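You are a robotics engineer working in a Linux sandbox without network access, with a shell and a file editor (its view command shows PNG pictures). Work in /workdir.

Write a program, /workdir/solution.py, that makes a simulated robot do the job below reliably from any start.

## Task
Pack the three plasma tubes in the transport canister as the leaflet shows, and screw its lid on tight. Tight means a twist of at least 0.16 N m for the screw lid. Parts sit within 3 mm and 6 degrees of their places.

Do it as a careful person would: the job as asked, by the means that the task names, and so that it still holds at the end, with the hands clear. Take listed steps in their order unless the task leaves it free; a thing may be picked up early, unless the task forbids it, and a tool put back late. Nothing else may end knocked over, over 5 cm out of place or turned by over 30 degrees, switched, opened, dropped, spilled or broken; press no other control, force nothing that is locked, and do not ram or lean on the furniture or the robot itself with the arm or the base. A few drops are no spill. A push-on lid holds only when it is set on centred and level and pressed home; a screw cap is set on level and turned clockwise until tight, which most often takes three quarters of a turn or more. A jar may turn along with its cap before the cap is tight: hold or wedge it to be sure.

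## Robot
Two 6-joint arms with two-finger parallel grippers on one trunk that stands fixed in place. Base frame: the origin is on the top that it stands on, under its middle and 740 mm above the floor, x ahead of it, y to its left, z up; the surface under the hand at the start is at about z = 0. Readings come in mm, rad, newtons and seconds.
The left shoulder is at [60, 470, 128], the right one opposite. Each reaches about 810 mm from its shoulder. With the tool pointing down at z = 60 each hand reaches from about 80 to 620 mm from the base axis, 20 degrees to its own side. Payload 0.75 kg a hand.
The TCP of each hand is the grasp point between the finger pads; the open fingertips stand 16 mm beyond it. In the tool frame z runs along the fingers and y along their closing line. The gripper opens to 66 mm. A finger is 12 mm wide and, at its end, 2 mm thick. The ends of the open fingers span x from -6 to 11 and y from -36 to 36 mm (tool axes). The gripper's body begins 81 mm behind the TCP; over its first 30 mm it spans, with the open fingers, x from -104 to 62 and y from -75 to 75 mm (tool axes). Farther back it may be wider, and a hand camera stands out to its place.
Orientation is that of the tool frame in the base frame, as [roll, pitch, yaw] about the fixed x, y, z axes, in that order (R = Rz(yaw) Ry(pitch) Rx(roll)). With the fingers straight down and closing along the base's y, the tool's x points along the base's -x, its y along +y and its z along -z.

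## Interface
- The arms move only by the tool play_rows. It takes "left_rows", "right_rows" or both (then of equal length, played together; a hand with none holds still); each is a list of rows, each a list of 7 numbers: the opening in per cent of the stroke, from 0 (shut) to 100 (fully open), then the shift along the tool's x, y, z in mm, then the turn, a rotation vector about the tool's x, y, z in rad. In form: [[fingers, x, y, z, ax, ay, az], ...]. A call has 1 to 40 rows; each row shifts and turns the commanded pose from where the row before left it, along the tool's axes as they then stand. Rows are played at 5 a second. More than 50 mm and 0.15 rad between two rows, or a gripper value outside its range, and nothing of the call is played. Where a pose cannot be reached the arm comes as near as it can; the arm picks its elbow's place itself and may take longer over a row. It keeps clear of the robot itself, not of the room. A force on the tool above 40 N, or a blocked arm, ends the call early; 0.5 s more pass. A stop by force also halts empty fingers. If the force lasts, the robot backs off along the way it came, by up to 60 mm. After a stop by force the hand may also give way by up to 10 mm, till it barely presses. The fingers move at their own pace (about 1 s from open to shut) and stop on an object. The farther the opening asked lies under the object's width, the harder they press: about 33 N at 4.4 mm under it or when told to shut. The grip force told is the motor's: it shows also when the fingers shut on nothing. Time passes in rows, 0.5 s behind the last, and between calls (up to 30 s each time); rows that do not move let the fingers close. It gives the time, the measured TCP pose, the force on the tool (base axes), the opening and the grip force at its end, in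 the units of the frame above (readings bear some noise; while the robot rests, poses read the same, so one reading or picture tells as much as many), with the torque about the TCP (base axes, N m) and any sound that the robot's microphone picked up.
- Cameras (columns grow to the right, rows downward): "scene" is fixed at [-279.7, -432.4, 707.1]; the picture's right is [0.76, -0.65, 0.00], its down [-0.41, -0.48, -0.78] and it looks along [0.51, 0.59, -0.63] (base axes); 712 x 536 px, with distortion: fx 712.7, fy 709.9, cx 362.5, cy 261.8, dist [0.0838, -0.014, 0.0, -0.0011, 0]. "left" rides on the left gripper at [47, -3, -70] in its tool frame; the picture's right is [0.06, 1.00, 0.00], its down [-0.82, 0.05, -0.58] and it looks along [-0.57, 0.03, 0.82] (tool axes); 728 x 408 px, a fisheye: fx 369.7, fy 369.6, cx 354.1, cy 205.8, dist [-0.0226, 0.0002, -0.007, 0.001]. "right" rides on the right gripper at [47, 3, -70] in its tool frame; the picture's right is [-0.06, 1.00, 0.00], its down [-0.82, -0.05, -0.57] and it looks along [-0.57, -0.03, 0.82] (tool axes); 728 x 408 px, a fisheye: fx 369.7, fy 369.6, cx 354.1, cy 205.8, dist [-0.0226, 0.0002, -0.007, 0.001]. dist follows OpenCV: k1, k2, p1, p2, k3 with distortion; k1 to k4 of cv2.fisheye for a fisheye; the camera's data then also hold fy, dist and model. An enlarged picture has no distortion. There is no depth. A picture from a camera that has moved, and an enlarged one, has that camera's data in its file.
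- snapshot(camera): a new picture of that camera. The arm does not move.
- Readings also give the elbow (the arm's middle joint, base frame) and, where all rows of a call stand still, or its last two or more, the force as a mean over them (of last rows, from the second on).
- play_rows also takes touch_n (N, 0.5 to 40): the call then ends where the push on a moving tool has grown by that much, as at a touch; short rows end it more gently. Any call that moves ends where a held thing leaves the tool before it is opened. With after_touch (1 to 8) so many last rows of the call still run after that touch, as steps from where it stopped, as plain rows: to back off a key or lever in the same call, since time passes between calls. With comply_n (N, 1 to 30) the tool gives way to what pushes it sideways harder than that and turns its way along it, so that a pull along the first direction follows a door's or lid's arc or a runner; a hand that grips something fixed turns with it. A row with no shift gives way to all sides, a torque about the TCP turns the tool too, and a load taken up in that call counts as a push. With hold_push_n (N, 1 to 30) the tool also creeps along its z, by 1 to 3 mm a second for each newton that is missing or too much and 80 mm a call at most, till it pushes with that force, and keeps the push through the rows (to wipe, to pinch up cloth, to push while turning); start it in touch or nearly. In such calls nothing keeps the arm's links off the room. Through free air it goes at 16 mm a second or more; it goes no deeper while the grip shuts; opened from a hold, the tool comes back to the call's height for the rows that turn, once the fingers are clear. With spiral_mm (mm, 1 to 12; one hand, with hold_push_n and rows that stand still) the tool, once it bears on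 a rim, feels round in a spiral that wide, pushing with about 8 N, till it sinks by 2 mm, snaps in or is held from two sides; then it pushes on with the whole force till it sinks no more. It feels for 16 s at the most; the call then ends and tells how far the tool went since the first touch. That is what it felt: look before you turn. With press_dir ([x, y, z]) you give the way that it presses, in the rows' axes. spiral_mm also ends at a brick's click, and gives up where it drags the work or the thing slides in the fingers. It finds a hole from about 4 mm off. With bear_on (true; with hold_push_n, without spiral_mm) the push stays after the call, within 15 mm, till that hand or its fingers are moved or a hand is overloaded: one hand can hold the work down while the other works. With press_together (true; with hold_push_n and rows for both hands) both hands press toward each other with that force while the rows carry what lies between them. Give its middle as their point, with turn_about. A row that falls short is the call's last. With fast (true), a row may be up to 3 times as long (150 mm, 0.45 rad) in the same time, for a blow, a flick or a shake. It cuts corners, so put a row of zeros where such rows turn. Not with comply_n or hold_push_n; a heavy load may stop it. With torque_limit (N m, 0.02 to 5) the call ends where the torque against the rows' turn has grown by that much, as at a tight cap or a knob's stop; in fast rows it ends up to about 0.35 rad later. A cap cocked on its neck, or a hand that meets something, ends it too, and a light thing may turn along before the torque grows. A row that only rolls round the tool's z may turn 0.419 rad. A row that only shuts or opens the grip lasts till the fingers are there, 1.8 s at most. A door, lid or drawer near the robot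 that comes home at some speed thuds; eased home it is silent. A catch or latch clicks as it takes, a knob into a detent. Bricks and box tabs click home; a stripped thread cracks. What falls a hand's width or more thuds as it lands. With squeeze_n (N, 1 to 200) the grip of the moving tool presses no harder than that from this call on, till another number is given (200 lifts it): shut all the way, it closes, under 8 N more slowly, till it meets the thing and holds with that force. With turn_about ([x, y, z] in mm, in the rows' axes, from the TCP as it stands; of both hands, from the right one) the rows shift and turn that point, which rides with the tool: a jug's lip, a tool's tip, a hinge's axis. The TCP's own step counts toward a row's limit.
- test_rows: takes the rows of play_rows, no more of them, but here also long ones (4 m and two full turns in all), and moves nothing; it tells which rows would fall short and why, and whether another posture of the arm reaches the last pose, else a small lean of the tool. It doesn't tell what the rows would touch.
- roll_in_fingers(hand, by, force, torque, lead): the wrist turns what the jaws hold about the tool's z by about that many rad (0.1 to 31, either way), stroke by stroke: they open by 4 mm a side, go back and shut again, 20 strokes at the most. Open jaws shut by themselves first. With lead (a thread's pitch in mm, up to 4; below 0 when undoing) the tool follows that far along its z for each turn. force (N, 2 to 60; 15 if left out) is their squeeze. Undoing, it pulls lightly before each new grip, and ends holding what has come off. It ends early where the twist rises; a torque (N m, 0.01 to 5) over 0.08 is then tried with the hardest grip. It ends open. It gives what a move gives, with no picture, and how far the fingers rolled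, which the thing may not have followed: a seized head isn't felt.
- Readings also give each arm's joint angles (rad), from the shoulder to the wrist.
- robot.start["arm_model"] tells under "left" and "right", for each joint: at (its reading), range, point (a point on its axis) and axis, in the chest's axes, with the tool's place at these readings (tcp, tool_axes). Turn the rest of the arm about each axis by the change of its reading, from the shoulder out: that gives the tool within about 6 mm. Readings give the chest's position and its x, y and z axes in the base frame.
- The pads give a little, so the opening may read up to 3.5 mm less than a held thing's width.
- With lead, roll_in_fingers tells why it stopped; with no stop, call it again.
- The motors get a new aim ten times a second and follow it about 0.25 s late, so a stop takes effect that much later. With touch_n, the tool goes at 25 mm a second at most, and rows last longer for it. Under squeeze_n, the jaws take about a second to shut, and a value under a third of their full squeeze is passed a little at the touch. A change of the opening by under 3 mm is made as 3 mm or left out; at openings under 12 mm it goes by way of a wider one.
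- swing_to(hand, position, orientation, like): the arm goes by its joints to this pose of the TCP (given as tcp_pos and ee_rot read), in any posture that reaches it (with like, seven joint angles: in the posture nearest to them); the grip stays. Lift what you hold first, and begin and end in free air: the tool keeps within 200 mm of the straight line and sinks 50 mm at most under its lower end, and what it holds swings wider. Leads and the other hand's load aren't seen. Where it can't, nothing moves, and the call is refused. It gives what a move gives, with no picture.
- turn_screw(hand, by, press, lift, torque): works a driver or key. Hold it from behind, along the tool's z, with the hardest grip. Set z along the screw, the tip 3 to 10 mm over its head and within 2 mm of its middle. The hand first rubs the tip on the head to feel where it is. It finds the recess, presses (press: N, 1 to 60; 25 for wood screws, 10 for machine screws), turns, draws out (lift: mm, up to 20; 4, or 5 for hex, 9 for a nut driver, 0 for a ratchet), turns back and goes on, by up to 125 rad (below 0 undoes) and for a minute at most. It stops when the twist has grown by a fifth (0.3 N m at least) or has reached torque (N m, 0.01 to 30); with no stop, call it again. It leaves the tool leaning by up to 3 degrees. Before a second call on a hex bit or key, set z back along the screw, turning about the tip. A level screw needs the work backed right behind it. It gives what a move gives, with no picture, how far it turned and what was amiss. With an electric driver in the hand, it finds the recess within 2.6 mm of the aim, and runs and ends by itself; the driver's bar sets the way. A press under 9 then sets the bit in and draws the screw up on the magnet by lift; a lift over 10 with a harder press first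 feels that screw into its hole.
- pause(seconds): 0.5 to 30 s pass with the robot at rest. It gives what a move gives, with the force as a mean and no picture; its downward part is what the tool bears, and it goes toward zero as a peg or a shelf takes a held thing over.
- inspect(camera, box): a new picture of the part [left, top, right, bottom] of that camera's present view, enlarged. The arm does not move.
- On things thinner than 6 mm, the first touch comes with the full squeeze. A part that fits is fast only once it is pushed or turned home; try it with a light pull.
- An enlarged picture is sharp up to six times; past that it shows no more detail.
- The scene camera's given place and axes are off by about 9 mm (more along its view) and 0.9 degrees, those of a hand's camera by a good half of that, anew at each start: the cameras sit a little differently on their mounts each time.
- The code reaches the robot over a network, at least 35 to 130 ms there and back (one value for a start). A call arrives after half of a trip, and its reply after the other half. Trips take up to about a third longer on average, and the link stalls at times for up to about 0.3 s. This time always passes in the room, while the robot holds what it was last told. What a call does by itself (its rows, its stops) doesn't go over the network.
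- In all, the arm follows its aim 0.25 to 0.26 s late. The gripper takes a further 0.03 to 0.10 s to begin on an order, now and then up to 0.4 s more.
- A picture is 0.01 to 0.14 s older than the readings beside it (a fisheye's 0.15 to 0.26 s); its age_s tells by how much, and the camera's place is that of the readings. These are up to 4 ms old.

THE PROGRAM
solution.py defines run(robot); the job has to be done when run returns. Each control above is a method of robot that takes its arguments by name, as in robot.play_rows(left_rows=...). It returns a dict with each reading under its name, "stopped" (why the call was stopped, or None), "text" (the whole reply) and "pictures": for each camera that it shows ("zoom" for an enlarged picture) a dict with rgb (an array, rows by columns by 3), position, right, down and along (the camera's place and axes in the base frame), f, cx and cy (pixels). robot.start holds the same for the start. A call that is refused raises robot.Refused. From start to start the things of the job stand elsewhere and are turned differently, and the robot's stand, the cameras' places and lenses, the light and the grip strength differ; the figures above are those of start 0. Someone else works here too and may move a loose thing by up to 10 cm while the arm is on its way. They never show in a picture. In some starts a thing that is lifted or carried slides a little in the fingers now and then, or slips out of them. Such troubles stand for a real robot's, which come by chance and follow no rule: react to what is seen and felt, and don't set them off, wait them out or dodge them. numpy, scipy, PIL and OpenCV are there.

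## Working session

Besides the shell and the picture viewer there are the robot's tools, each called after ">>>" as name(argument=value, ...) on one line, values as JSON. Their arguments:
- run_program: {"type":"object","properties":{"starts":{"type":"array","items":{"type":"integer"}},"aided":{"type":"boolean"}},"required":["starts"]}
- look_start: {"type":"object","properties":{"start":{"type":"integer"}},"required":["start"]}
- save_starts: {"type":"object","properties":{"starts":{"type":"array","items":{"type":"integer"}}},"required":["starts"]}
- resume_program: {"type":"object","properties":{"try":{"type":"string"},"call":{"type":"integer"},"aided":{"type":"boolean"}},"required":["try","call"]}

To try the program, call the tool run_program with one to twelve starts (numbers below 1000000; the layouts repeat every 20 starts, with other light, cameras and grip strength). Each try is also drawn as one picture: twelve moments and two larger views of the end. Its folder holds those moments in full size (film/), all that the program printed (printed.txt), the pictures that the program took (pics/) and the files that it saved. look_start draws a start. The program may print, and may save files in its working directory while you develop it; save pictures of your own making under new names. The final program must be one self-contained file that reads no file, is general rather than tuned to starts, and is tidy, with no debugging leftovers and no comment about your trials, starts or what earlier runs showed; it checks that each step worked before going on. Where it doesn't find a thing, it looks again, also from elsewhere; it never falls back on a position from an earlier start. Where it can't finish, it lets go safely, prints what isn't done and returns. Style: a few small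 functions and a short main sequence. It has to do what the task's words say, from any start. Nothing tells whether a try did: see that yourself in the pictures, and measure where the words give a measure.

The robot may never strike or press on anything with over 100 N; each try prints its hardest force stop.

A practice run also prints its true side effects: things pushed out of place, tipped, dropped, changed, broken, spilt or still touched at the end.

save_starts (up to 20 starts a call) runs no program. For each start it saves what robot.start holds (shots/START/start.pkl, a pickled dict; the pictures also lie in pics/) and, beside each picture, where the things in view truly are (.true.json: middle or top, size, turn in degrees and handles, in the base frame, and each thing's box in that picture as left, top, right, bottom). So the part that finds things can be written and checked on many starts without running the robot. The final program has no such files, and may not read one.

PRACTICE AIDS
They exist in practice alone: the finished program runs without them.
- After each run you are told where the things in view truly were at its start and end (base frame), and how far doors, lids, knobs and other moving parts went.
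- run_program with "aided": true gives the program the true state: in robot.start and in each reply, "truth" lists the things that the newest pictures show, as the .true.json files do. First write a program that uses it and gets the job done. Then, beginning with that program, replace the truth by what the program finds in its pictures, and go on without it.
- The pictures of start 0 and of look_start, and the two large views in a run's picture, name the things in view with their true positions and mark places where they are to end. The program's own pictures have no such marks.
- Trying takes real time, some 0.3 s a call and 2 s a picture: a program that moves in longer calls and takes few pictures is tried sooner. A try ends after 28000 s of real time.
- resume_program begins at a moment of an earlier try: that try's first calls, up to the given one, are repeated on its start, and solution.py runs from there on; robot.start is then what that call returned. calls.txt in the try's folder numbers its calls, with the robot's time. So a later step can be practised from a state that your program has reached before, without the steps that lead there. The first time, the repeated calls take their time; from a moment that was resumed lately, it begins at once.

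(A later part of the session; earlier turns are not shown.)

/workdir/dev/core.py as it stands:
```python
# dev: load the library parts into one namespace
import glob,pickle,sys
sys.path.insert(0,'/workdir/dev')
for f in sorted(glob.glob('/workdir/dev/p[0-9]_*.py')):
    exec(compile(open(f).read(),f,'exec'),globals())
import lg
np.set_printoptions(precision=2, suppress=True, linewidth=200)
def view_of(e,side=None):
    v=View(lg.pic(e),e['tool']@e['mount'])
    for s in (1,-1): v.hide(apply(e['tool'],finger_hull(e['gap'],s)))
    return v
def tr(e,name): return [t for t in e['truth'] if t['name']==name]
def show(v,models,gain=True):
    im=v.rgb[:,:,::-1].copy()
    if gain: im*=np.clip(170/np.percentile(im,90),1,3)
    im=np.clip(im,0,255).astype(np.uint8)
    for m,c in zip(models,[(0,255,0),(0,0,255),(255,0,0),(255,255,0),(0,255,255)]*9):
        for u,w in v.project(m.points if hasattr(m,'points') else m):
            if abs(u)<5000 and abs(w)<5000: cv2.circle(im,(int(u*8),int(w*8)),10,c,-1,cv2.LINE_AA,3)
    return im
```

```bash
cd /workdir; cat dev/p6_bench.py
```

```text
# ---------------------------------------------------------------- the bench: what lies where, and room to move

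Solid = namedtuple("Solid", "pose radius half")
Plan = namedtuple("Plan", "cost frames bend")
YAWS = np.arange(24) * np.pi / 12
SAFE_HEIGHT = 112.0                        # over everything on the table but the lid on the canister
BOARD_HEIGHT = 14.0
REACH = 525.0                              # from a shoulder, for a tool that points down over the canister


def post(low, high, radius):
    low, high = np.array(low, float), np.array(high, float)
    return Solid(pose((low + high) / 2, turn_onto(Z, high - low)), radius, norm(high - low) / 2)


STAND = [post([0, 0, 0], [0, 0, 80], 46), post([-15, 0, 80], [-130, 0, 440], 24)]
STAND += [post([60, y, 0], [60, y, top], radius) for y in (470, -470) for radius, top in ((105, 22), (66, 175))]


def gap_to(solid, points):
    local = apply(inv(solid.pose), points)
    return np.maximum(norm(local[..., :2], axis=-1) - solid.radius, np.abs(local[..., 2]) - solid.half)


def corners(solid):
    return apply(solid.pose, surface([(solid.radius, z) for z in np.linspace(-solid.half, solid.half, 9)], 24))


def gap_to_leaflet(points):
    """How far points are before the slope on which the leaflet can stand at the nearest."""
    return np.min(0.8 * (235 - points[:, 0]) + 0.6 * points[:, 2])


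def in_reach(places, margin=0.0):
    """Whether both hands can work over the canister at these places, clear of the stand and the leaflet."""
    far = np.max([norm((places - shoulder(side))[..., :2], axis=-1) for side in (1, -1)], 0)
    return (far < REACH - margin) & (places[..., 0] > 100 + margin) & (places[..., 0] < 220 - margin)


class Thing:
    """A part of the job: the ways in which it may lie about, and its pose while that is known."""

    def __init__(self, side, *lies):
        self.side, self.lies, self.lie, self.pose = side, lies, lies[0], None

    @property
    def part(self):
        return self.lie.part

    @property
    def place(self):
        return self.pose[:3, 3]

    def note(self, frame):
        """Note a pose that was seen; what can only stand upright is taken to do so."""
        patch = self.part.patch * Z
        self.pose = pose(apply(frame, patch) - patch) if len(self.lie.axes) == 1 else frame


class Bench:
    """The arms and the things on the table."""

    def __init__(self, robot):
        self.left, self.right = Arm(robot, "left"), Arm(robot, "right")
        self.canister, self.lid = Thing(1, LOOSE_CANISTER), Thing(1, LOOSE_LID)
        self.pad, self.foam = Thing(-1, LOOSE_PAD), Thing(-1, LOOSE_FOAM)
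        self.tubes = [Thing(-1, TUBE_IN_RACK, FALLEN_TUBE) for _ in range(3)]
        self.things = [self.canister, *self.tubes, self.pad, self.foam, self.lid]
        self.rack, self.covered = [], np.zeros(TABLE.shape[:2], bool)
        self.packed, self.holes = [], pose()

    def arms(self, side):
        """Both arms, the one on that side first."""
        return [self.left, self.right][::-1 if side > 0 else 1]

    def filled(self):
        """How many of the foam's holes hold a tube."""
        return sum(tube in self.packed for tube in self.tubes)

    def contents(self, canister):
        """What stands out of the canister when it has that pose."""
        if self.foam not in self.packed or canister is None:
            return []
        rim = canister[:3, 3] + CANISTER.half * Z
        return [post(rim, rim + 8 * Z, 22.5)] + [post(rim, rim + 39 * Z, 20)] * (self.filled() > 0)

    def solids(self, but=None, rack=True):
        """What is in the way, apart from a thing that is being dealt with."""
        mates = [self.canister, self.lid] if but is self.lid and but.lie is LID_ON_CANISTER else [but]
        things = [Solid(thing.pose, thing.part.radius, thing.part.half) for thing in self.things
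                  if thing.pose is not None and thing not in mates]
        return things + self.contents(self.canister.pose) * (self.canister not in mates) + self.rack * rack + STAND

    # ---- room

    def floor(self, points):
        """The height of the table or a board under points."""
        i, j = np.moveaxis(np.clip((points - TABLE[0, 0])[..., :2] / 2, 0, np.array(TABLE.shape[:2]) - 1), -1, 0)
        return BOARD_HEIGHT * self.covered[i.astype(int), j.astype(int)]

    def rate(self, arm, frames, bend, opening, but):
        """The cost of working in these poses: it grows near joint limits and near other things."""
        joints = np.array([arm.joints(frame, bend) for frame in frames])
        ease = min(map(slack, joints))
        if ease < 0 or np.abs(joints - joints[0]).max() > 1.5:
            return np.inf
        points = np.vstack([apply(frame, hand_points(opening)) for frame in frames])
        room = min((gap_to(solid, points).min() for solid in self.solids(but)
                    if gap_to(solid, frames[0][:3, 3]) < 220), default=np.inf)
        if min(room, points[:, 2].min()) < -1:
            return np.inf
        return (4 * np.exp(-room / 5) + min(np.exp(-(points[:, 2] - self.floor(points)).min() / 3), 4)
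                + min(np.exp(-gap_to_leaflet(points) / 15), 4) + np.exp(-ease / 0.15)
                + 0.1 * np.abs(joints[0] - arm.q)[3:].sum() + (bend < 0))

    def choose(self, arm, options, opening, but=None):
        """The cheapest of some options, each a list of poses that belong together."""
        return min((Plan(self.rate(arm, frames, bend, opening, but), frames, bend)
                    for frames in options for bend in (1, -1)), key=lambda plan: plan.cost)

    def free_place(self, thing, near, allowed):
        """The nearest of the allowed places where a thing can stand on the bare table."""
        room = 2 * cv2.distanceTransform((~self.covered).astype(np.uint8), cv2.DIST_L2, 5)
        for solid in self.solids(thing):
            room = np.minimum(room, gap_to(solid, TABLE + 20 * Z) - 25)
        cost = norm((TABLE - near)[..., :2], axis=-1) + 10 * np.maximum(thing.part.size + 4 - room, 0)
        return TABLE[allowed][np.argmin(cost[allowed])]

    # ---- travelling

    def travel(self, arm, goal, bend=1):
        """Go to a pose by way of a height at which the hand and its load pass over everything."""
        points = np.vstack([hand_points(arm.gap)[::5]] + ([arm.load.part.hull(arm.held)] if arm.load else []))
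        safe = max([SAFE_HEIGHT] + [solid.pose[2, 3] + solid.half + 10 for solid in self.solids()[:-len(STAND)]])
        routes = []
        for height in range(130, 330, 10):
            ends = [shifted(frame, Z * max(height - frame[2, 3], 0)) for frame in (arm.pose(), goal)]
            path = np.linspace(arm.joints(ends[0]), arm.joints(ends[1], bend), 15)
            swept = np.vstack([apply(arm.pose(q), points) for q in path])
            room = min(swept[:, 2].min() - safe, gap_to_leaflet(swept), gap_to(STAND[1], swept).min() - 10)
            routes.append((min(room, 0) - height / 50, ends[0], path[-1]))
        _, above, joints = max(routes, key=lambda route: route[0])
        if norm(above - arm.pose()) > 1:
            arm.move(above)
        arm.sweep(joints)
        if norm((goal - arm.pose())[:3, 3]) > 5:
            arm.move(goal)

    def park(self, arm):
        goal = pose([190, -380 * arm.side, 240], downward(0))
        if norm(goal - arm.pose()) > 30:
            self.travel(arm, goal)

    def go(self, arm, goal, bend=1):
        """Travel, with the other arm out of the way."""
        self.park(self.arms(-arm.side)[0])
        self.travel(arm, goal, bend)

    def go_best(self, arm, options, opening, purpose, but=None):
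        """Go to the first pose of the best option, and give all its poses."""
        plan = self.choose(arm, options, opening, but)
        if plan.cost == np.inf:
            raise Failed(f"the {arm.name} hand has no room to {purpose}")
        self.go(arm, plan.frames[0], plan.bend)
        return plan.frames

    # ---- looking

    def look(self, arm, centre, radius, but=None):
        """A view of a ball, without what the load and nearer things hide of it."""
        view = arm.look(centre, radius)
        for solid in self.solids(but):
            if norm((solid.pose[:3, 3] - view.eye)[:2]) < norm((centre - view.eye)[:2]) and gap_to(solid, centre) > 15:
                view.hide(corners(solid))
        if arm.load:
            view.hide(arm.load.part.hull(arm.load_pose()))
        return view

    def refine(self, view, thing, part, guess):
        """Fit a thing's edges, but for those that its contents hide."""
        for solid in self.contents(guess) if thing is self.canister else []:
            view.hide(corners(solid))
        return right_way_up(view, part, refine(view, part, guess))

    def track(self, arm, thing, reach=20):
        """Look at a thing that is about where it was, and note its pose. Fails if it is not there."""
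        view = self.look(arm, thing.place, thing.part.size + reach, thing)
        guess, _ = best_shift(view, thing.part.edges, thing.pose, grid(reach, 1.5, (-4, 0, 4)))
        found = self.refine(view, thing, thing.part, guess)
        if found.share < 0.55 or found.visible < 0.35:
            thing.pose = None
            raise Failed(f"the {thing.part.name} is not where it was")
        thing.note(found.pose)
        return found.pose

    def examine(self, arm, thing, lie, spot, yaws, reach=24):
        """Take a closer look at a spot, and note the thing's pose if it lies there."""
        options = [[viewpoint(spot, yaw, pitch)] for yaw in yaws for pitch in (0, -0.3)]
        plan = self.choose(arm, options, STROKE)
        if plan.cost < np.inf:
            self.go(arm, plan.frames[0], plan.bend)
            view = self.look(arm, spot, lie.part.size + reach, thing)
            found = self.refine(view, thing, lie.part, scan(view, lie, spot, reach))
            height = apply(found.pose, lie.part.patch * Z)[2]
            if found.share > 0.62 and found.visible > 0.45 and abs(height - lie.height) < 0.7 * reach:
                thing.lie = lie
                thing.note(found.pose)

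    def overview(self, arm, vantage):
        x, y, yaw, pitch = vantage
        self.go(arm, pose([x, -y * arm.side, 250], downward(yaw * arm.side, pitch)))
        return arm.look(np.array([150, -0.8 * y * arm.side, 0]), 330)

    def hide_known(self, view):
        for solid in self.solids(rack=False):
            view.hide(corners(solid), 2)

    def find(self, things, arms=None, reach=24):
        """Search the table with an empty hand, from one vantage point after the other."""
        for number, vantage in enumerate(VANTAGES):
            for arm in [arm for arm in arms or self.arms(things[0].side) if not arm.load]:
                if all(thing.pose is not None for thing in things):
                    return
                arm.open()
                view = self.overview(arm, vantage)
                for thing, lie in [(thing, lie) for thing in things for lie in thing.lies]:
                    self.hide_known(view)
                    for spot in spots(view, lie)[:2 + number] if thing.pose is None else []:
                        yaws = arm.heading(spot) + arm.side * (-0.6, 0.6, -1.8, 1.8)[number] + np.array([-0.6, 0, 0.6])
                        if thing.pose is None:
                            self.examine(arm, thing, lie, spot, yaws, reach)
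        missing = [thing.part.name for thing in things if thing.pose is None]
        if missing:
            raise Failed("not found: " + ", ".join(missing))


VANTAGES = [(80, 230, 0, -0.2), (110, 90, 0, -0.1), (190, 300, np.pi / 2, -0.3), (200, 150, 0, 0.15)]


def viewpoint(place, yaw, pitch, height=150):
    """A pose of the tool from which its camera sees a place well."""
    axes = downward(yaw, pitch)
    start = place + 30 * axes[:, 0]
    return pose(start + axes[:, 2] * (max(height, place[2] + 75) - start[2]) / axes[2, 2], axes)
```

```bash
cd /workdir; cat dev/p7_handle.py
```

```text
# ---------------------------------------------------------------- getting ready

def retry(step, *arguments, times=5):
    """Do a step; where it fails, say so and do it again from the state it left."""
    for _ in range(times - 1):
        try:
            return step(*arguments)
        except Failed as problem:
            print(f"{problem}; trying again")
    return step(*arguments)


def find_mount(bench, arm, vantages):
    x, y, yaw, pitch = next(vantages)
    bench.travel(arm, pose([x, -y * arm.side, 250], downward(yaw * arm.side, pitch)))
    arm.find_mount()


def calibrate(bench, arm):
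    """Look at the canister from several sides and make the arm's model agree with that; gives its place."""
    canister, sightings = bench.canister, []
    canister.pose = None
    bench.find([canister], [arm], reach=56)
    for yaw, pitch in (0, -0.3), (-0.9, -0.3), (-1.5, 0), (0.9, -0.3), (0, -0.6), (0.5, 0), (-0.5, -0.55):
        frame = viewpoint(canister.place + 10 * Z, arm.heading(canister.place) + arm.side * yaw, pitch, 140)
        if bench.rate(arm, [frame], 1, STROKE, None) < np.inf:
            bench.go(arm, frame)
            sightings.append((arm.q.copy(), inv(arm.pose()) @ bench.track(arm, canister, 16 if sightings else 36)))
            canister.pose, twist = arm.calibrate(sightings)
    if len(sightings) < 3:
        raise Failed(f"the {arm.name} hand gets too few views of the canister")
    arm.mount = twist @ arm.mount
    return canister.place


def agree(bench, places):
    """Correct the first joints, so that both arms see the canister in the same place."""
    if norm(places[0] - places[1]) < 30:
        bench.canister.note(pose(np.mean(places, 0)))
        for arm, place in zip(bench.arms(1), places):
            arm.offsets[0] += arm.side * (arm.heading(bench.canister.place) - arm.heading(place))


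def survey(bench):
    """Calibrate both arms, and find the parts, the rack and the boards."""
    for arm in bench.left, bench.right:
        retry(find_mount, bench, arm, iter(VANTAGES), times=len(VANTAGES))
    agree(bench, [retry(calibrate, bench, arm, times=4) for arm in bench.arms(1)])
    for arm in bench.arms(-1):
        bench.find([thing for thing in bench.things if thing.side == arm.side])
        view = bench.overview(arm, VANTAGES[0])
        bench.hide_known(view)
        bench.covered |= boards(view) & (TABLE[..., 1] * arm.side < 40)
    bench.rack = [post(tube.place * [1, 1, 0], tube.place * [1, 1, 0] + 38 * Z, 25)
                  for tube in bench.tubes if tube.part is RACKED_TUBE]


# ---------------------------------------------------------------- picking up and putting down

def standoff(part, held):
    """The shift back along the fingers that brings their tips clear of a part."""
    return pose(-Z * (TIP + 8 - part.hull(held)[:, 2].min()))


def approach(part, frame, held):
    """The poses for gripping a part: to look from, to start from, to grip in and to lift to."""
    grip = frame @ inv(held)
    start = grip @ standoff(part, held)
    return [start @ pose([12, 0, -25]), start, grip, shifted(grip, 60 * Z)]


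def grasp(bench, arm, thing, held, plan):
    arm.open(thing.part.opening)
    bench.go(arm, plan.frames[0], plan.bend)
    close_on(bench, arm, thing, held, plan)


def close_on(bench, arm, thing, held, plan):
    """Look at a thing once more, and shut the fingers on it."""
    part, before = thing.part, thing.pose
    bench.track(arm, thing)
    if angle(before[:3, 2], thing.pose[:3, 2]) > 12 * DEG or norm(before[:3, 3] - thing.place) > 15:
        raise Failed(f"the {part.name} lies differently")
    _, start, grip, _ = approach(part, realigned(plan.frames[2] @ held, thing.pose), held)
    arm.settle(start)
    arm.move(grip, 8, free=False)
    arm.grip(part.squeeze)
    if not 1.2 * part.radius < arm.gap < 2 * part.radius + 4:
        let_go(arm, part, held)
        raise Failed(f"the fingers missed the {part.name}")


def let_go(arm, part, held):
    """Open the fingers and draw them back. If the canister's mouth keeps them from opening, lift them out first."""
    arm.open(part.opening)
    for _ in range(4):
        if arm.gap < min(part.opening, 2 * CANISTER.radius) - 3:
            arm.open(arm.gap - 4)
            arm.move(shifted(arm.pose(), 3 * Z), free=False)
            arm.open(part.opening)
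    arm.move(arm.pose() @ standoff(part, held) @ pose(-5 * Z), 12, free=False)


def pry(arm):
    """Rock the lid just above its board, in case it sticks on the board's ring."""
    foot = arm.load_pose() @ pose(-LID.half * Z)
    hand = inv(foot) @ arm.pose()
    for tilt in (0, 0), (13, 0), (-13, 0), (0, 13), (0, -13), (0, 0):
        arm.move(shifted(nudged(foot, np.r_[0, 0, 0, tilt, 0]) @ hand, 8 * Z), free=False)


def take(bench, arm, thing, held, plan):
    """Grip a thing and lift it a little."""
    grasp(bench, arm, thing, held, plan)
    frame, arm.load, arm.held, thing.pose = thing.pose, thing, held, None
    if thing.part is LID and LID.foot(frame) > 5 and frame[2, 2] > 0.95:
        pry(arm)
    if thing.part is RACKED_TUBE:
        thing.lie, thing.lies = FALLEN_TUBE, (FALLEN_TUBE,)
        arm.move(arm.pose() @ pose(-20 * Z), 6, free=False)
    arm.move(shifted(arm.pose(), 18 * Z), 8, free=False)


def check_load(arm):
    """See how the load sits in the fingers."""
    part = arm.load.part
    view = arm.look(arm.load_pose()[:3, 3], part.size + 14)
    found = find_in_fingers(view, part, arm.pose(), arm.held, arm.gap)
    if found.share > 0.6:
        arm.held = realigned(arm.held, inv(arm.pose()) @ found.pose)
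    return found.share > 0.6


def ways_to_stand(part, place, arm, held):
    """The options for putting a load on the table: upright if it can be, else on its side."""
    tilt = 0 if held[2, 2] < 0.3 and part is not TUBE else np.pi / 2 * np.sign(held[0, 2])
    axes = turn(-Y * tilt)
    frames = [pose(place, turn(Z * yaw) @ axes) for yaw in YAWS]
    frames = [shifted(frame, -part.foot(frame) * Z) @ inv(held) for frame in frames]
    return [[shifted(frame, 30 * Z), frame, frame @ standoff(part, held)] for frame in frames]


def stand(arm):
    """Lower the load onto the table and let go of it."""
    thing = arm.load
    check_load(arm)
    arm.move(shifted(arm.pose(), -thing.part.foot(arm.load_pose()) * Z), 5, free=False)
    thing.note(arm.load_pose())
    let_go(arm, thing.part, arm.held)


def put_down(bench, arm, place):
    thing = arm.load
    options = ways_to_stand(thing.part, place, arm, arm.held)
    bench.go_best(arm, options, thing.part.opening, f"put the {thing.part.name} down")
    stand(arm)


def plan_grasp(bench, arms, thing, pitches, next_options):
    """The arm, hold and plan for the best grasp after which one of next_options(arm, held) is possible."""
    best = None, None, Plan(np.inf, None, 1)
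    for arm in arms:
        for pitch in pitches:
            held = holding(thing.part, pitch * DEG)
            options = [approach(thing.part, thing.pose @ spin(yaw), held) for yaw in YAWS]
            plan = bench.choose(arm, options, thing.part.opening, thing)
            if plan.cost < best[2].cost:
                cost = plan.cost + bench.choose(arm, next_options(arm, held), thing.part.opening, thing).cost
                best = min(best, (arm, held, plan._replace(cost=cost + abs(pitch) / 40)), key=lambda way: way[2].cost)
        if best[0]:
            break
    return best


def spare_place(bench, thing, near):
    """A free place near another where the nearer arm can turn a thing over."""
    out = norm((TABLE - shoulder(-np.sign(near[1])))[..., :2], axis=-1)
    return bench.free_place(thing, near, (out > 230) & (out < 420) & (TABLE[..., 0] > 70) & (TABLE[..., 0] < 230))


def turn_up(bench, thing):
    """Pick a thing up and set it down again, nearer to upright."""
    place = spare_place(bench, thing, thing.place)
    for pitches in (0, 15, -15, 30, -30, 45, -45, 60, -60), (120, -120, 135, -135, 150, -150):
        arm, held, plan = plan_grasp(bench, bench.arms(-thing.place[1]), thing, pitches,
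                                     partial(ways_to_stand, thing.part, place))
        if arm:
            take(bench, arm, thing, held, plan)
            return put_down(bench, arm, place)
    raise Failed(f"no hand gets at the {thing.part.name}")


def fetch(bench, thing):
    """Get a thing into a hand so that it can go into or onto the canister; gives the arm."""
    for _ in range(4):
        for arm in bench.arms(1):
            if arm.load is thing:
                return arm
        bench.find([thing])
        pitches = (30, 45, 60) if thing.part is TUBE else (0,)
        arm, held, plan = plan_grasp(bench, bench.arms(-thing.place[1]), thing, pitches,
                                     partial(ways_in, bench, thing))
        if arm:
            take(bench, arm, thing, held, plan)
            return arm
        turn_up(bench, thing)
    raise Failed(f"the {thing.part.name} does not stay upright")


def ready_canister(bench):
    """Make sure that the canister's place is known, and move it to where both hands can work over it."""
    canister = bench.canister
    for arm in bench.arms(1):
        if arm.load is canister:
            stand(arm)
    bench.find([canister])
    if not in_reach(canister.place):
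        goal = pose(bench.free_place(canister, canister.place, in_reach(TABLE, 12)) + CANISTER.half * Z)
        held = holding(CANISTER)
        options = [approach(CANISTER, canister.pose @ spin(yaw), held) + [goal @ spin(yaw) @ inv(held)] for yaw in YAWS]
        plans = [(bench.choose(arm, options, STROKE, canister), arm) for arm in bench.arms(1) if not arm.load]
        plan, arm = min(plans, key=lambda pair: pair[0].cost)
        if plan.cost == np.inf:
            return
        take(bench, arm, canister, held, plan)
        arm.move(shifted(plan.frames[-1], 18 * Z), 10)
        stand(arm)
```

```bash
cd /workdir; cat dev/p8_pack.py dev/main.py; cat dev/debug.py; cat dev/build.sh
```

```text
# ---------------------------------------------------------------- packing

HOMES = {PAD.name: PAD_HOME, FOAM.name: FOAM_HOME, TUBE.name: TUBE_HOME}
LOWEST_TIPS = {PAD.name: 64, FOAM.name: 68, TUBE.name: 103}      # clear of the rim and of the other tubes
TIGHT = 0.36                               # N m: twice what is asked, to be safe from the wrist's friction
WOUND_BACK = 2.6                           # the wrist's roll at the start of a stroke on the lid


def inside(bench, thing, height):
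    """The point at a height over the canister's foot, on the line along which a thing goes in."""
    point = bench.canister.place + (height - CANISTER.half) * Z
    if thing in bench.tubes:
        point += apply(bench.holes, HOLES[bench.filled() - (thing in bench.packed)]) * [1, 1, 0]
    return point


def entry_height(bench, thing):
    return FOAM_HOME + FOAM.half if thing in bench.tubes else 2 * CANISTER.half


def ways_in(bench, thing, arm, held):
    """The options for bringing a thing in: the poses to look at the canister from, and at the entry."""
    part, entry, options = thing.part, inside(bench, thing, entry_height(bench, thing)), []
    for yaw in [arm.heading(entry) + WOUND_BACK] if thing is bench.lid else YAWS:
        frame = pose(entry + part.half * Z, turn(Z * yaw)) @ inv(held)
        for side in 1, -1:
            beside = pose(entry, frame[:3, :3]) @ pose([7, side * (2 * part.radius + 45), 0])
            options.append([beside @ pose(Z * (SAFE_HEIGHT + 2 - part.foot(beside @ held)) / frame[2, 2]), frame])
    return options


def see_holes(bench, arm):
    """Find how the foam in the canister is turned."""
    foam = shifted(bench.holes, inside(bench, bench.foam, FOAM_HOME))
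    view = bench.look(arm, inside(bench, bench.foam, 85), 45, bench.canister)
    bench.holes = pose(axes=spun(view, foam, bench.filled())[:3, :3])


def bring_over(bench, arm):
    """Bring the load to just over its entry, by what the camera sees of it and of the canister.

    Gives the tool's pose as a function of the height of the load's foot.
    """
    thing, holes = arm.load, bench.holes
    options = ways_in(bench, thing, arm, arm.held)
    _, frame = bench.go_best(arm, options, arm.gap, f"bring the {thing.part.name} in", bench.canister)
    axes = (frame @ arm.held)[:3, :3]
    if not check_load(arm):
        raise Failed(f"the {thing.part.name} is not seen in the fingers")
    bench.track(arm, bench.canister)
    if thing in bench.tubes:
        see_holes(bench, arm)
        if angle(holes[:3, 0], bench.holes[:3, 0]) > 15 * DEG:
            raise Failed("the foam insert has turned")

    def at(foot):
        return pose(inside(bench, thing, foot + thing.part.half), axes) @ inv(arm.held)
    entry = entry_height(bench, thing)
    arm.move(at(SAFE_HEIGHT - 3))
    arm.move(at(entry + 14))
    arm.settle(at(entry + 4))
    return at


def lower(arm, goal):
    """Lower the load; if it catches on the way, lift it again."""
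    start = arm.pose()
    for above in sorted({max((start - goal)[2, 3] - 12, 0), 0}, reverse=True):
        arm.move(shifted(goal, above * Z), 4, free=False)
        if (arm.pose() - goal)[2, 3] > above + 3:
            arm.move(shifted(start, 10 * Z), 8, free=False)
            raise Failed(f"the {arm.load.part.name} caught on the way in")


def insert(bench, arm):
    """Put the load in as deep as the fingers can go, and let it slide the rest of the way."""
    thing, at = arm.load, bring_over(bench, arm)
    tips = apply(at(0), hand_points(arm.gap))[:, 2].min() - inside(bench, thing, 0)[2]
    lower(arm, at(max(LOWEST_TIPS[thing.part.name] - tips, HOMES[thing.part.name] - thing.part.half)))
    let_go(arm, thing.part, arm.held)
    bench.packed.append(thing)


def pad_excess(bench, arm):
    """How far over its place the pad's yellow ends on the canister's far wall; None if there is none."""
    view = bench.look(arm, bench.canister.place, 55, bench.canister)
    away = np.arctan2(*(bench.canister.place - view.eye)[1::-1]) + np.linspace(-0.5, 0.5, 9)
    heights = np.arange(10, 80.0)
    wall = np.array([inside(bench, bench.pad, height) + 23 * around(away) for height in heights])
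    yellow = np.median(np.nan_to_num(view.tint_at(wall, YELLOW)), 1)
    fall = yellow[:-6] - yellow[6:]
    return heights[np.argmax(fall)] + 3 - PAD_HOME - PAD.half if fall.max() > 0.15 else None


def top_excess(bench, arm, thing):
    """How far over its place the foam or the last tube stands; None if it is not there."""
    view, part = bench.look(arm, inside(bench, thing, 90), 50, bench.canister), thing.part
    guess = pose(inside(bench, thing, HOMES[part.name]))

    def top(eye):
        model = outline(eye, part.profile, part.tint, 90)
        return only(model, model.points[:, 2] > 22)
    best, score = best_shift(view, top, guess, grid(1, 1, np.arange(-5, 45, 0.5)), 1.2)
    return (fit(view, top, best, 0.5, 0.5).pose - guess)[2, 3] if score > 0.3 else None


def excess(bench, thing):
    """Look into the canister, again from elsewhere if need be: how far over its place does a thing stand?"""
    bench.find([bench.canister])
    arm = bench.arms(thing.side)[0]
    arm.open()
    place = inside(bench, thing, 45 if thing is bench.pad else 75)
    facing = np.arctan2(*(bench.canister.place - place)[1::-1]) if thing in bench.tubes else arm.heading(place)
    for turns in (0, -0.3, 0.3, -0.9, 0.9), (-0.6, 0.6, -1.3, 1.3):
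        options = [[viewpoint(place, facing + yaw, pitch)] for yaw in turns
                   for pitch in ((0.1,) if thing is bench.pad else (-0.45, -0.3))]
        bench.go_best(arm, options, STROKE, "look into the canister")
        bench.track(arm, bench.canister)
        high = pad_excess(bench, arm) if thing is bench.pad else top_excess(bench, arm, thing)
        if high is not None:
            return high
    return None


def push_home(bench, thing, high):
    """Push a thing that stands too high down with the shut fingers, gently and while it gives way."""
    arm = bench.arms(thing.side)[0]
    top = inside(bench, thing, HOMES[thing.part.name] + thing.part.half + high + TIP)
    frames = [pose(top, downward(yaw)) @ pose(-PAD_X * X) for yaw in YAWS]
    arm.grip(5)
    bench.go_best(arm, [[shifted(frame, 12 * Z), frame] for frame in frames], 0, "push", bench.canister)
    start = arm.pose()
    for depth in np.arange(12, high + 20, 8):
        goal = shifted(start, -min(depth, high + 12) * Z)
        arm.move(goal, 4, free=False)
        if (arm.pose() - goal)[2, 3] > 5:
            break
    arm.move(start, free=False)


def pack(bench, thing):
    """Put a thing in the canister, and see that it sits in its place."""
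    if thing not in bench.packed:
        ready_canister(bench)
        insert(bench, fetch(bench, thing))
    high = excess(bench, thing)
    if high is None or high > 40:
        bench.packed.remove(thing)
        thing.lies += {PAD.name: (PAD_ON_RIM,), FOAM.name: (FOAM_ON_RIM,)}.get(thing.part.name, ())
        raise Failed(f"the {thing.part.name} is not in the canister")
    if high > 2.5 and thing is not bench.pad:     # the foam will push the pad down
        push_home(bench, thing, high)
        raise Failed(f"the {thing.part.name} stood {high:.0f} mm too high")
    if thing is bench.foam:
        see_holes(bench, bench.arms(thing.side)[0])


# ---------------------------------------------------------------- the lid

def stroke(bench, arm, held, middle, sweep):
    """Turn the lid clockwise while pressing it down, and let go of it."""
    axes = realigned(arm.pose() @ held, pose())[:3, :3]
    try:
        arm.press([pose(middle - THREAD * a * Z, turn(-Z * a) @ axes) @ inv(held)
                   for a in np.linspace(0, sweep, int(sweep / 0.12))], 12)
    finally:
        bench.lid.note(arm.pose() @ held)
        arm.relax()
        let_go(arm, LID, held)


def set_lid_on(bench):
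    """Set the lid on the canister, and start it on its thread."""
    lid = bench.lid
    if lid.lie is not LID_ON_CANISTER:
        ready_canister(bench)
        arm = fetch(bench, lid)
        lower(arm, bring_over(bench, arm)(LID_SET_ON - LID.half + 1))
        lid.lie, lid.lies = LID_ON_CANISTER, (LID_ON_CANISTER,)
        stroke(bench, arm, arm.held, inside(bench, lid, LID_SET_ON), 5.4)


def screw_on(bench, sweep):
    """Take a new grip on the lid with the wrist wound back, and turn it further."""
    lid, held = bench.lid, holding(LID)
    bench.find([lid])
    for arm in bench.arms(1):
        frames = approach(LID, lid.pose @ spin(arm.heading(lid.place) + min(WOUND_BACK, sweep / 2)), held)
        plan = bench.choose(arm, [frames[:3]], STROKE, lid)
        if plan.cost < np.inf:
            grasp(bench, arm, lid, held, plan)
            return stroke(bench, arm, held, lid.place, sweep)
    raise Failed("no hand gets at the lid on the canister")


def side_hold(lid, yaw):
    """The poses for holding the canister from the side, under the lid's rim: to look from, start from and grip in."""
    axes = downward(yaw, -57 * DEG)
    grip = pose(lid.place + (18 - LID_HOME) * Z, axes) @ pose([-PAD_X, 0, -10])
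    return [shifted(grip @ pose(-55 * Z), 30 * Z), grip @ pose(-40 * Z), grip]


def plan_tightening(bench, held):
    """The best way for one hand to hold the canister while the other twists the lid from above."""
    lid, ways = bench.lid, []
    for holder, twister in bench.arms(1), bench.arms(-1):
        for yaw in holder.heading(lid.place) + np.linspace(-0.9, 0.9, 13):
            hold = bench.choose(holder, [side_hold(lid, yaw)], STROKE, lid)
            twist = bench.choose(twister, [approach(LID, lid.pose @ spin(yaw - np.pi), held)[:3]], STROKE, lid)
            ways.append((hold.cost + twist.cost + 2 * abs(yaw - holder.heading(lid.place)), holder, hold, twister, twist, yaw))
    cost, *way = min(ways, key=lambda way: way[0])
    if cost == np.inf:
        raise Failed("there is no room to hold the canister")
    return way


def twist_tight(arm):
    """Turn the gripped lid in short strokes till the wrist's torque shows that it is tight; gives that torque."""
    steps = arm.aim[5] + arm.side * np.linspace(-0.125, 0.125, 13)
    arm.open()
    arm.roll_to(steps[0] - 0.05 * arm.side)
    arm.roll_to(steps[0])
    idle, peaks = arm.torque, []
    while len(peaks) < 60:
        arm.grip(LID.squeeze)
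        peaks.append(0)
        for joint in steps[1:]:
            arm.roll_to(joint)
            peaks[-1] = max(peaks[-1], arm.torque - idle)
            if peaks[-1] > TIGHT:
                break
        arm.roll_to(arm.q[5])
        arm.open()
        if peaks[-1] > TIGHT or sum(peak > 0.7 * TIGHT for peak in peaks) > 3:     # or the fingers slip
            return peaks[-1]
        arm.roll_to(steps[0])
    raise Failed("the lid does not get tight")


def tighten(bench):
    """Hold the canister with one hand and twist the lid tight with the other."""
    lid, held = bench.lid, holding(LID._replace(depth=14))
    bench.find([lid])
    holder, hold, twister, twist, yaw = plan_tightening(bench, held)
    aside = shifted(twist.frames[0], 90 * around(yaw))
    holder.open()
    twister.open()
    bench.go(holder, hold.frames[0], hold.bend)
    bench.track(holder, lid)
    _, start, grip = side_hold(lid, yaw)
    holder.settle(start)
    try:
        holder.move(grip, 8, free=False)
        holder.grip(LID.squeeze)
        if holder.gap < 1.7 * CANISTER.radius:
            raise Failed("the fingers missed the canister")
        holder.press([holder.pose()], 3)
        bench.travel(twister, aside, twist.bend)
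        try:
            twister.move(twist.frames[0])
            close_on(bench, twister, lid, held, twist)
            return twist_tight(twister)
        finally:
            let_go(twister, LID, held)
            twister.move(aside)
            bench.park(twister)
    finally:
        holder.relax()
        holder.open()
        holder.move(start, 12, free=False)
        holder.move(hold.frames[0])


def check_lid(bench):
    """See that the lid sits level and all the way down."""
    lid, arm = bench.lid, bench.right
    bench.find([lid])
    options = [[viewpoint(lid.place, arm.heading(lid.place) + yaw, -0.4)] for yaw in np.arange(-1, 1.1, 0.5)]
    bench.go_best(arm, options, STROKE, "look at the lid")
    seen = bench.track(arm, lid)
    if seen[2, 3] > LID_HOME + 4 or angle(seen[:3, 2], Z) > 5 * DEG:
        raise Failed("the lid is not screwed down level")


def clear_hands(bench):
    """Put down whatever is still held, and take both hands away."""
    for arm in bench.arms(-1):
        if arm.load:
            put_down(bench, arm, spare_place(bench, arm.load, arm.load_pose()[:3, 3]))
        arm.open()
        bench.park(arm)


# ---------------------------------------------------------------- the job

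def run(robot):
    bench = Bench(robot)
    steps = [("find the parts", survey),
             ("put the pad in", pack, bench.pad),
             ("put the foam insert in", pack, bench.foam),
             *((f"put tube {number} in", pack, tube) for number, tube in enumerate(bench.tubes, 1)),
             ("set the lid on", set_lid_on),
             ("screw the lid further", screw_on, 5.4),
             ("screw the lid down", screw_on, 2.4),
             ("tighten the lid", tighten),
             ("check the lid", check_lid)]
    try:
        while steps:
            _, step, *arguments = steps[0]
            retry(step, bench, *arguments)
            steps.pop(0)
        print("The canister is packed and its lid is tight.")
    except Failed as problem:
        print(f"Stopped: {problem}. Not done: " + "; ".join(step[0] for step in steps) + ".")
    try:
        retry(clear_hands, bench)
    except Failed as problem:
        print(f"The hands are not clear: {problem}.")


# ---- development logging
import pickle, time
np.set_printoptions(precision=2, suppress=True, linewidth=200)
LOG, TEXT, STATE, MOVES = [], [], {'n': 0}, []
def say(*a):
    TEXT.append(f"[{STATE['n']} p{len(LOG)-1} t{STATE.get('t',0):.0f}] " + " ".join(f"{x:.2f}" if isinstance(x, (float, np.floating)) else str(x) for x in a))
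_print = print
def print(*a):
    say('PRINT', *a); _print(*a)
class Spy:
    def __init__(s, robot):
        s._r, s.start, s.Refused = robot, robot.start, robot.Refused
        STATE['truth'] = robot.start.get('truth')
    def __getattr__(s, name):
        def call(**kw):
            STATE['n'] += 1
            r = getattr(s._r, name)(**kw)
            if r.get('truth') and r.get('pictures'): STATE['truth'] = r['truth']
            if 'time_s' in r: STATE['read'] = {k: v for k, v in r.items() if k not in ('pictures', 'truth')}; STATE['t'] = r['time_s']
            if r.get('stopped'): say('STOPPED', name, r['stopped'][:200])
            snd = [l[:160] for l in r['text'].split('\n') if l.strip() and not l.startswith(('left', 'right', 'time_s', 'chest', 'stop')) and name not in ('inspect', 'snapshot')]
            if snd and name != 'swing_to': say('TEXT', snd)
            if name in ('inspect', 'snapshot'):
                p = dict(list(r['pictures'].values())[0]); p['jpg'] = cv2.imencode('.jpg', p.pop('rgb')[:, :, ::-1], [1, 95, cv2.IMWRITE_JPEG_SAMPLING_FACTOR, cv2.IMWRITE_JPEG_SAMPLING_FACTOR_444])[1].tobytes()
                LOG.append(dict(n=STATE['n'], cam=kw['camera'], pic=p, truth=r.get('truth'), read=STATE.get('read'), fits=[], step=STATE.get('step')))
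            return r
        return call
def fp(T): return 'None' if T is None else f"{np.round(T[:3,3],1)} ax{np.round(T[:3,2],2)}"
def tru(name, near=None):
    T = [t for t in STATE['truth'] or [] if name.split()[0] in t['name'] and 'board' not in t['name'] and 'leaflet' not in t['name']]
    if near is not None: T.sort(key=lambda t: np.linalg.norm(np.array(t['centre'][:2]) - near[:2]))
    return f"T{T[0]['centre']} t{T[0]['tilt']} y{T[0]['yaw']}" if T else ''
def wrap(owner, name, after=None, before=None):
    old = getattr(owner, name) if owner else globals()[name]
    def new(*a, **k):
        if before: before(*a, **k)
        r = old(*a, **k)
        if after: after(r, *a, **k)
        return r
    setattr(owner, name, new) if owner else globals().__setitem__(name, new)
def _looked(v, self, *a):
    v.entry = LOG[-1]; v.entry['view'] = dict(eye=v.eye, axes=v.axes)
    LOG[-1].update(tool=self.pose(), mount=self.mount.copy(), gap=self.gap, q=self.q.copy(), offsets=self.offsets.copy(), args=a)
wrap(Arm, 'look', _looked)
def _fitted(r, view, model, *a, **k):
    e = getattr(view, 'entry', LOG[-1])
    e['fits'].append((view.project(apply(r.pose, model(apply(inv(r.pose), view.eye)).points)).astype(np.float32), r.share))
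    e['hidden'] = np.packbits(view.hidden[::4, ::4]); STATE['fit'] = r
wrap(None, 'fit', _fitted)
def _rwu(r, view, part, found):
    getattr(view, 'entry', LOG[-1])['fits'].append((view.project(apply(r.pose, part.edges(apply(inv(r.pose), view.eye)).points)).astype(np.float32), r.share))
    say('  see', part.name, fp(r.pose), r.share, r.visible, 'FLIP' * (r is not found), tru(part.name, r.pose[:3, 3]))
wrap(None, 'right_way_up', _rwu)
wrap(Arm, 'find_mount', lambda r, a: say('mount', a.name, STATE['fit'].share))
wrap(None, 'calibrate', lambda r, b, a: say('calib', a.name, a.offsets / DEG, b.canister.place))
wrap(None, 'check_load', lambda r, a: say('  load', fp(a.held), STATE['fit'].share, STATE['fit'].visible, 'gap', a.gap))
wrap(None, 'close_on', lambda r, b, a, t, h, p: say('  gripped', a.name, t.part.name, 'gap', a.gap, 'cost', p.cost, 'bend', p.bend, 'off', (inv(t.pose) @ a.pose() @ h)[:3, 3], 'q', a.q))
wrap(None, 'lower', lambda r, a, g: say('  lowered', (a.pose() - g)[:3, 3], STATE['read'][a.name + '_ft_force']), lambda a, g: say('  hover', (a.pose() - g)[:3, 3]))
wrap(None, 'excess', lambda r, b, t: say('  excess', t.part.name, r, tru(t.part.name, inside(b, t, 50))))
wrap(None, 'see_holes', lambda r, b, a: say('  holes', np.degrees(np.arctan2(b.holes[1, 0], b.holes[0, 0]))))
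wrap(None, 'stand', lambda r, a: say('  stood'))
wrap(None, 'pry', lambda r, a: say('  pried'))
wrap(None, 'plan_tightening', lambda r, *a: say('  tightening', r[0].name, r[1].cost, r[1].bend, r[3].cost, r[4] - r[0].heading(a[0].lid.place)))
wrap(None, 'twist_tight', lambda r, a: say('  twist', r, STATE.pop('tz')))
wrap(Arm, 'roll_to', lambda r, a, j: STATE.setdefault('tz', []).append(a.torque))
def _step(step, *a, **k):
    STATE['step'] = step.__name__; say('STEP', *(x.part.name for x in a if isinstance(x, Thing)), *[n for n, f in globals().items() if f is step][:1])
wrap(None, 'retry', None, _step)
def _played(r, self, rows, **k):
    n = self.name; R = STATE['read']
    MOVES.append(dict(n=STATE['n'], arm=n, aim=self.aim.copy(), q=self.q.copy(), at=self.pose()[:3, 3], F=R[n+'_ft_force'], T=R[n+'_wrist_torque'], gap=self.gap))
wrap(Arm, 'play', _played)
_run = run
def run(robot):
    t0 = time.time()
    try:
        _run(Spy(robot))
    except Exception:
        import traceback; say(traceback.format_exc()); _print('CRASH', traceback.format_exc()[-400:])
    say('END real', time.time() - t0)
    pickle.dump(LOG, open('log.pkl', 'wb')); pickle.dump(MOVES, open('moves.pkl', 'wb')); open('say.txt', 'w').write("\n".join(TEXT) + "\n")
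wrap(None, 'agree', lambda r, b, p: say('agree', p[0] - p[1], b.left.offsets[0] / DEG, b.right.offsets[0] / DEG))
#!/bin/bash
# build.sh main.py [final]
cd /workdir
if [ "$2" = final ]; then cat dev/p[0-9]_*.py $1 > solution.py; else cat dev/p[0-9]_*.py $1 dev/debug.py > solution.py; fi
python3 -m py_compile solution.py && wc -l solution.py
```

```bash
cd /workdir; cat dev/mv.py dev/plan.py dev/show.sh; cat runs/029_start44/say.txt | cut -c1-220 | sed -n 1,90p
```

```text
import sys,pickle,numpy as np
np.set_printoptions(precision=2, suppress=True, linewidth=200)
M=pickle.load(open(f'/workdir/runs/{sys.argv[1]}/moves.pkl','rb')); a,b=int(sys.argv[2]),int(sys.argv[3])
for m in M:
    if a<=m['n']<=b: print(m['n'],m['arm'][0],m['at'].round(1),'gap',m['gap'],'F',m['F'],'T',m['T'],*(['q',m['q']] if len(sys.argv)>4 else []))
exec(open('/workdir/dev/core.py').read())
class R: pass
def mkbench(s=0):
    r=R(); r.start=pickle.load(open(f'/workdir/shots/{s}/start.pkl','rb')); return Bench(r)
def P(c,ax=(0,0,1)): return pose(np.array(c,float),turn_onto(Z,unit(np.array(ax,float))))
def racks(b): b.rack=[post(t.place*[1,1,0],t.place*[1,1,0]+38*Z,25) for t in b.tubes]
#!/bin/bash
# show.sh RUN [from-pattern]: the log without the calibration views
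awk -v p="${2:-calib left}" '$0~p{f=1} f' /workdir/runs/$1/say.txt | cut -c1-${3:-170}
[0 p-1 t0] STEP survey
[0 p-1 t0] STEP find_mount
[2 p0 t5] mount left 1.00
[2 p0 t5] STEP find_mount
[4 p1 t11] mount right 1.00
[4 p1 t11] STEP calibrate
[9 p3 t22]   see canister [144.9  -8.2  26.5] ax[-0.    0.03  1.  ] 0.95 1.00  T[138.0, 3.0, 31.0] t0 y-81.0
[12 p4 t28]   see canister [142.5  -6.2  24.1] ax[0.01 0.03 1.  ] 0.92 1.00  T[138.0, 3.0, 31.0] t0 y-81.0
[14 p5 t31]   see canister [144.6   1.5  31. ] ax[-0. -0.  1.] 0.95 1.00  T[138.0, 3.0, 31.0] t0 y-81.0
[16 p6 t34]   see canister [143.1   2.1  31.5] ax[ 0. -0.  1.] 0.97 1.00  T[138.0, 3.0, 31.0] t0 y-81.0
[18 p7 t41]   see canister [144.7   3.7  30.2] ax[-0.  0.  1.] 0.95 1.00  T[138.0, 3.0, 31.0] t0 y-81.0
[20 p8 t44]   see canister [144.9   3.9  30. ] ax[-0.01  0.01  1.  ] 0.91 1.00  T[138.0, 3.0, 31.0] t0 y-81.0
[22 p9 t49]   see canister [144.6   1.8  29.4] ax[-0.01  0.    1.  ] 0.96 1.00  T[138.0, 3.0, 31.0] t0 y-81.0
[24 p10 t53]   see canister [144.1   1.6  27.4] ax[0.   0.01 1.  ] 0.93 1.00  T[138.0, 3.0, 31.0] t0 y-81.0
[24 p10 t53] calib right [-0.   -0.14  0.07 -0.21 -1.72 -0.83] [144.18   2.74  28.96]
[24 p10 t53] STEP calibrate
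[29 p12 t69]   see canister [134.7  -5.5  32.7] ax[-0.01  0.03  1.  ] 0.97 1.00  T[138.0, 3.0, 31.0] t0 y-81.0
[32 p13 t74]   see canister [134.3  -6.2  35.5] ax[-0.01  0.04  1.  ] 0.95 1.00  T[138.0, 3.0, 31.0] t0 y-81.0
[34 p14 t78]   see canister [134.8   4.4  32.3] ax[-0.01 -0.    1.  ] 0.96 1.00  T[138.0, 3.0, 31.0] t0 y-81.0
[36 p15 t81]   see canister [133.2   1.1  30.9] ax[-0.01  0.    1.  ] 0.97 1.00  T[138.0, 3.0, 31.0] t0 y-81.0
[38 p16 t87]   see canister [131.6   1.5  30.3] ax[0.01 0.01 1.  ] 0.95 1.00  T[138.0, 3.0, 31.0] t0 y-81.0
[40 p17 t91]   see canister [132.5  -0.8  30.4] ax[-0.  0.  1.] 0.91 1.00  T[138.0, 3.0, 31.0] t0 y-81.0
[42 p18 t96]   see canister [132.2   1.8  28.7] ax[0.01 0.01 1.  ] 0.96 1.00  T[138.0, 3.0, 31.0] t0 y-81.0
[44 p19 t100]   see canister [132.7   0.5  28.7] ax[-0.    0.01  1.  ] 0.92 1.00  T[138.0, 3.0, 31.0] t0 y-81.0
[44 p19 t100] calib left [-0.    0.1   0.69  0.16  0.61  0.29] [132.62   2.19  28.14]
[44 p19 t100] agree [11.55  0.55  0.83] -0.70 0.67
[50 p21 t110]   see tube [115.5 143.9  47.8] ax[ 0.05 -0.    1.  ] 0.91 1.00  T[119.0, 143.0, 51.0] t0 y-98.0
[52 p22 t113]   see tube [ 36.4 154.8  48. ] ax[ 0.05 -0.02  1.  ] 0.92 1.00  T[40.0, 155.0, 51.0] t0 y-98.0
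[54 p23 t115]   see tube [ 76.2 149.4  48.2] ax[ 0.06 -0.01  1.  ] 0.94 0.95  T[80.0, 149.0, 51.0] t0 y-98.0
[56 p24 t118]   see pad [ 21.7 284.   13.9] ax[-0.43  0.28  0.86] 0.87 1.00  T[25.0, 285.0, 15.0] t19 y-113.0
[58 p25 t124]   see foam insert [342.1 231.9  31.8] ax[0.53 0.   0.85] 0.50 1.00  T[229.0, 280.0, 25.0] t0 y-86.0
[60 p26 t127]   see foam insert [223.9 282.2  24.4] ax[-0.02  0.01  1.  ] 0.97 1.00  T[229.0, 280.0, 25.0] t0 y-86.0
[67 p29 t144]   see lid [  60.2 -233.9   38.6] ax[ 0.09 -0.12  0.99] 0.94 1.00  T[57.0, -234.0, 41.0] t8 y-101.0
[69 p30 t147] STEP pad pack
[74 p31 t164]   see pad [ 23.1 284.4  14.2] ax[-0.18  0.25  0.95] 0.98 1.00  T[25.0, 285.0, 15.0] t19 y-113.0
[74 p31 t164] PRINT the pad lies differently; trying again
[78 p32 t175]   see pad [ 22.2 284.4  12.7] ax[0.05 0.33 0.94] 1.00 1.00  T[25.0, 285.0, 15.0] t19 y-113.0
[78 p32 t175] PRINT the pad lies differently; trying again
[82 p33 t184]   see pad [ 23.1 284.3  12.8] ax[0.04 0.33 0.94] 1.00 1.00  T[25.0, 285.0, 15.0] t19 y-113.0
[90 p33 t198] PRINT the fingers missed the pad; trying again
[93 p34 t203]   see pad [ 23.8 283.9  12.5] ax[0.04 0.33 0.94] 1.00 1.00  T[25.0, 285.0, 15.0] t19 y-113.0
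[101 p34 t221] PRINT the fingers missed the pad; trying again
[102 p34 t221] PRINT Stopped: the left arm refused: row 3 steps farther than a row can; nothing moved. Not done: put the pad in; put the foam insert in; put tube 1 in; put tube 2 in; put tube 3 in; set the lid on; screw 
[102 p34 t221] STEP clear_hands
[104 p34 t224] PRINT the left arm refused: row 1 steps farther than a row can; nothing moved; trying again
[108 p34 t234] END real 204.85
```

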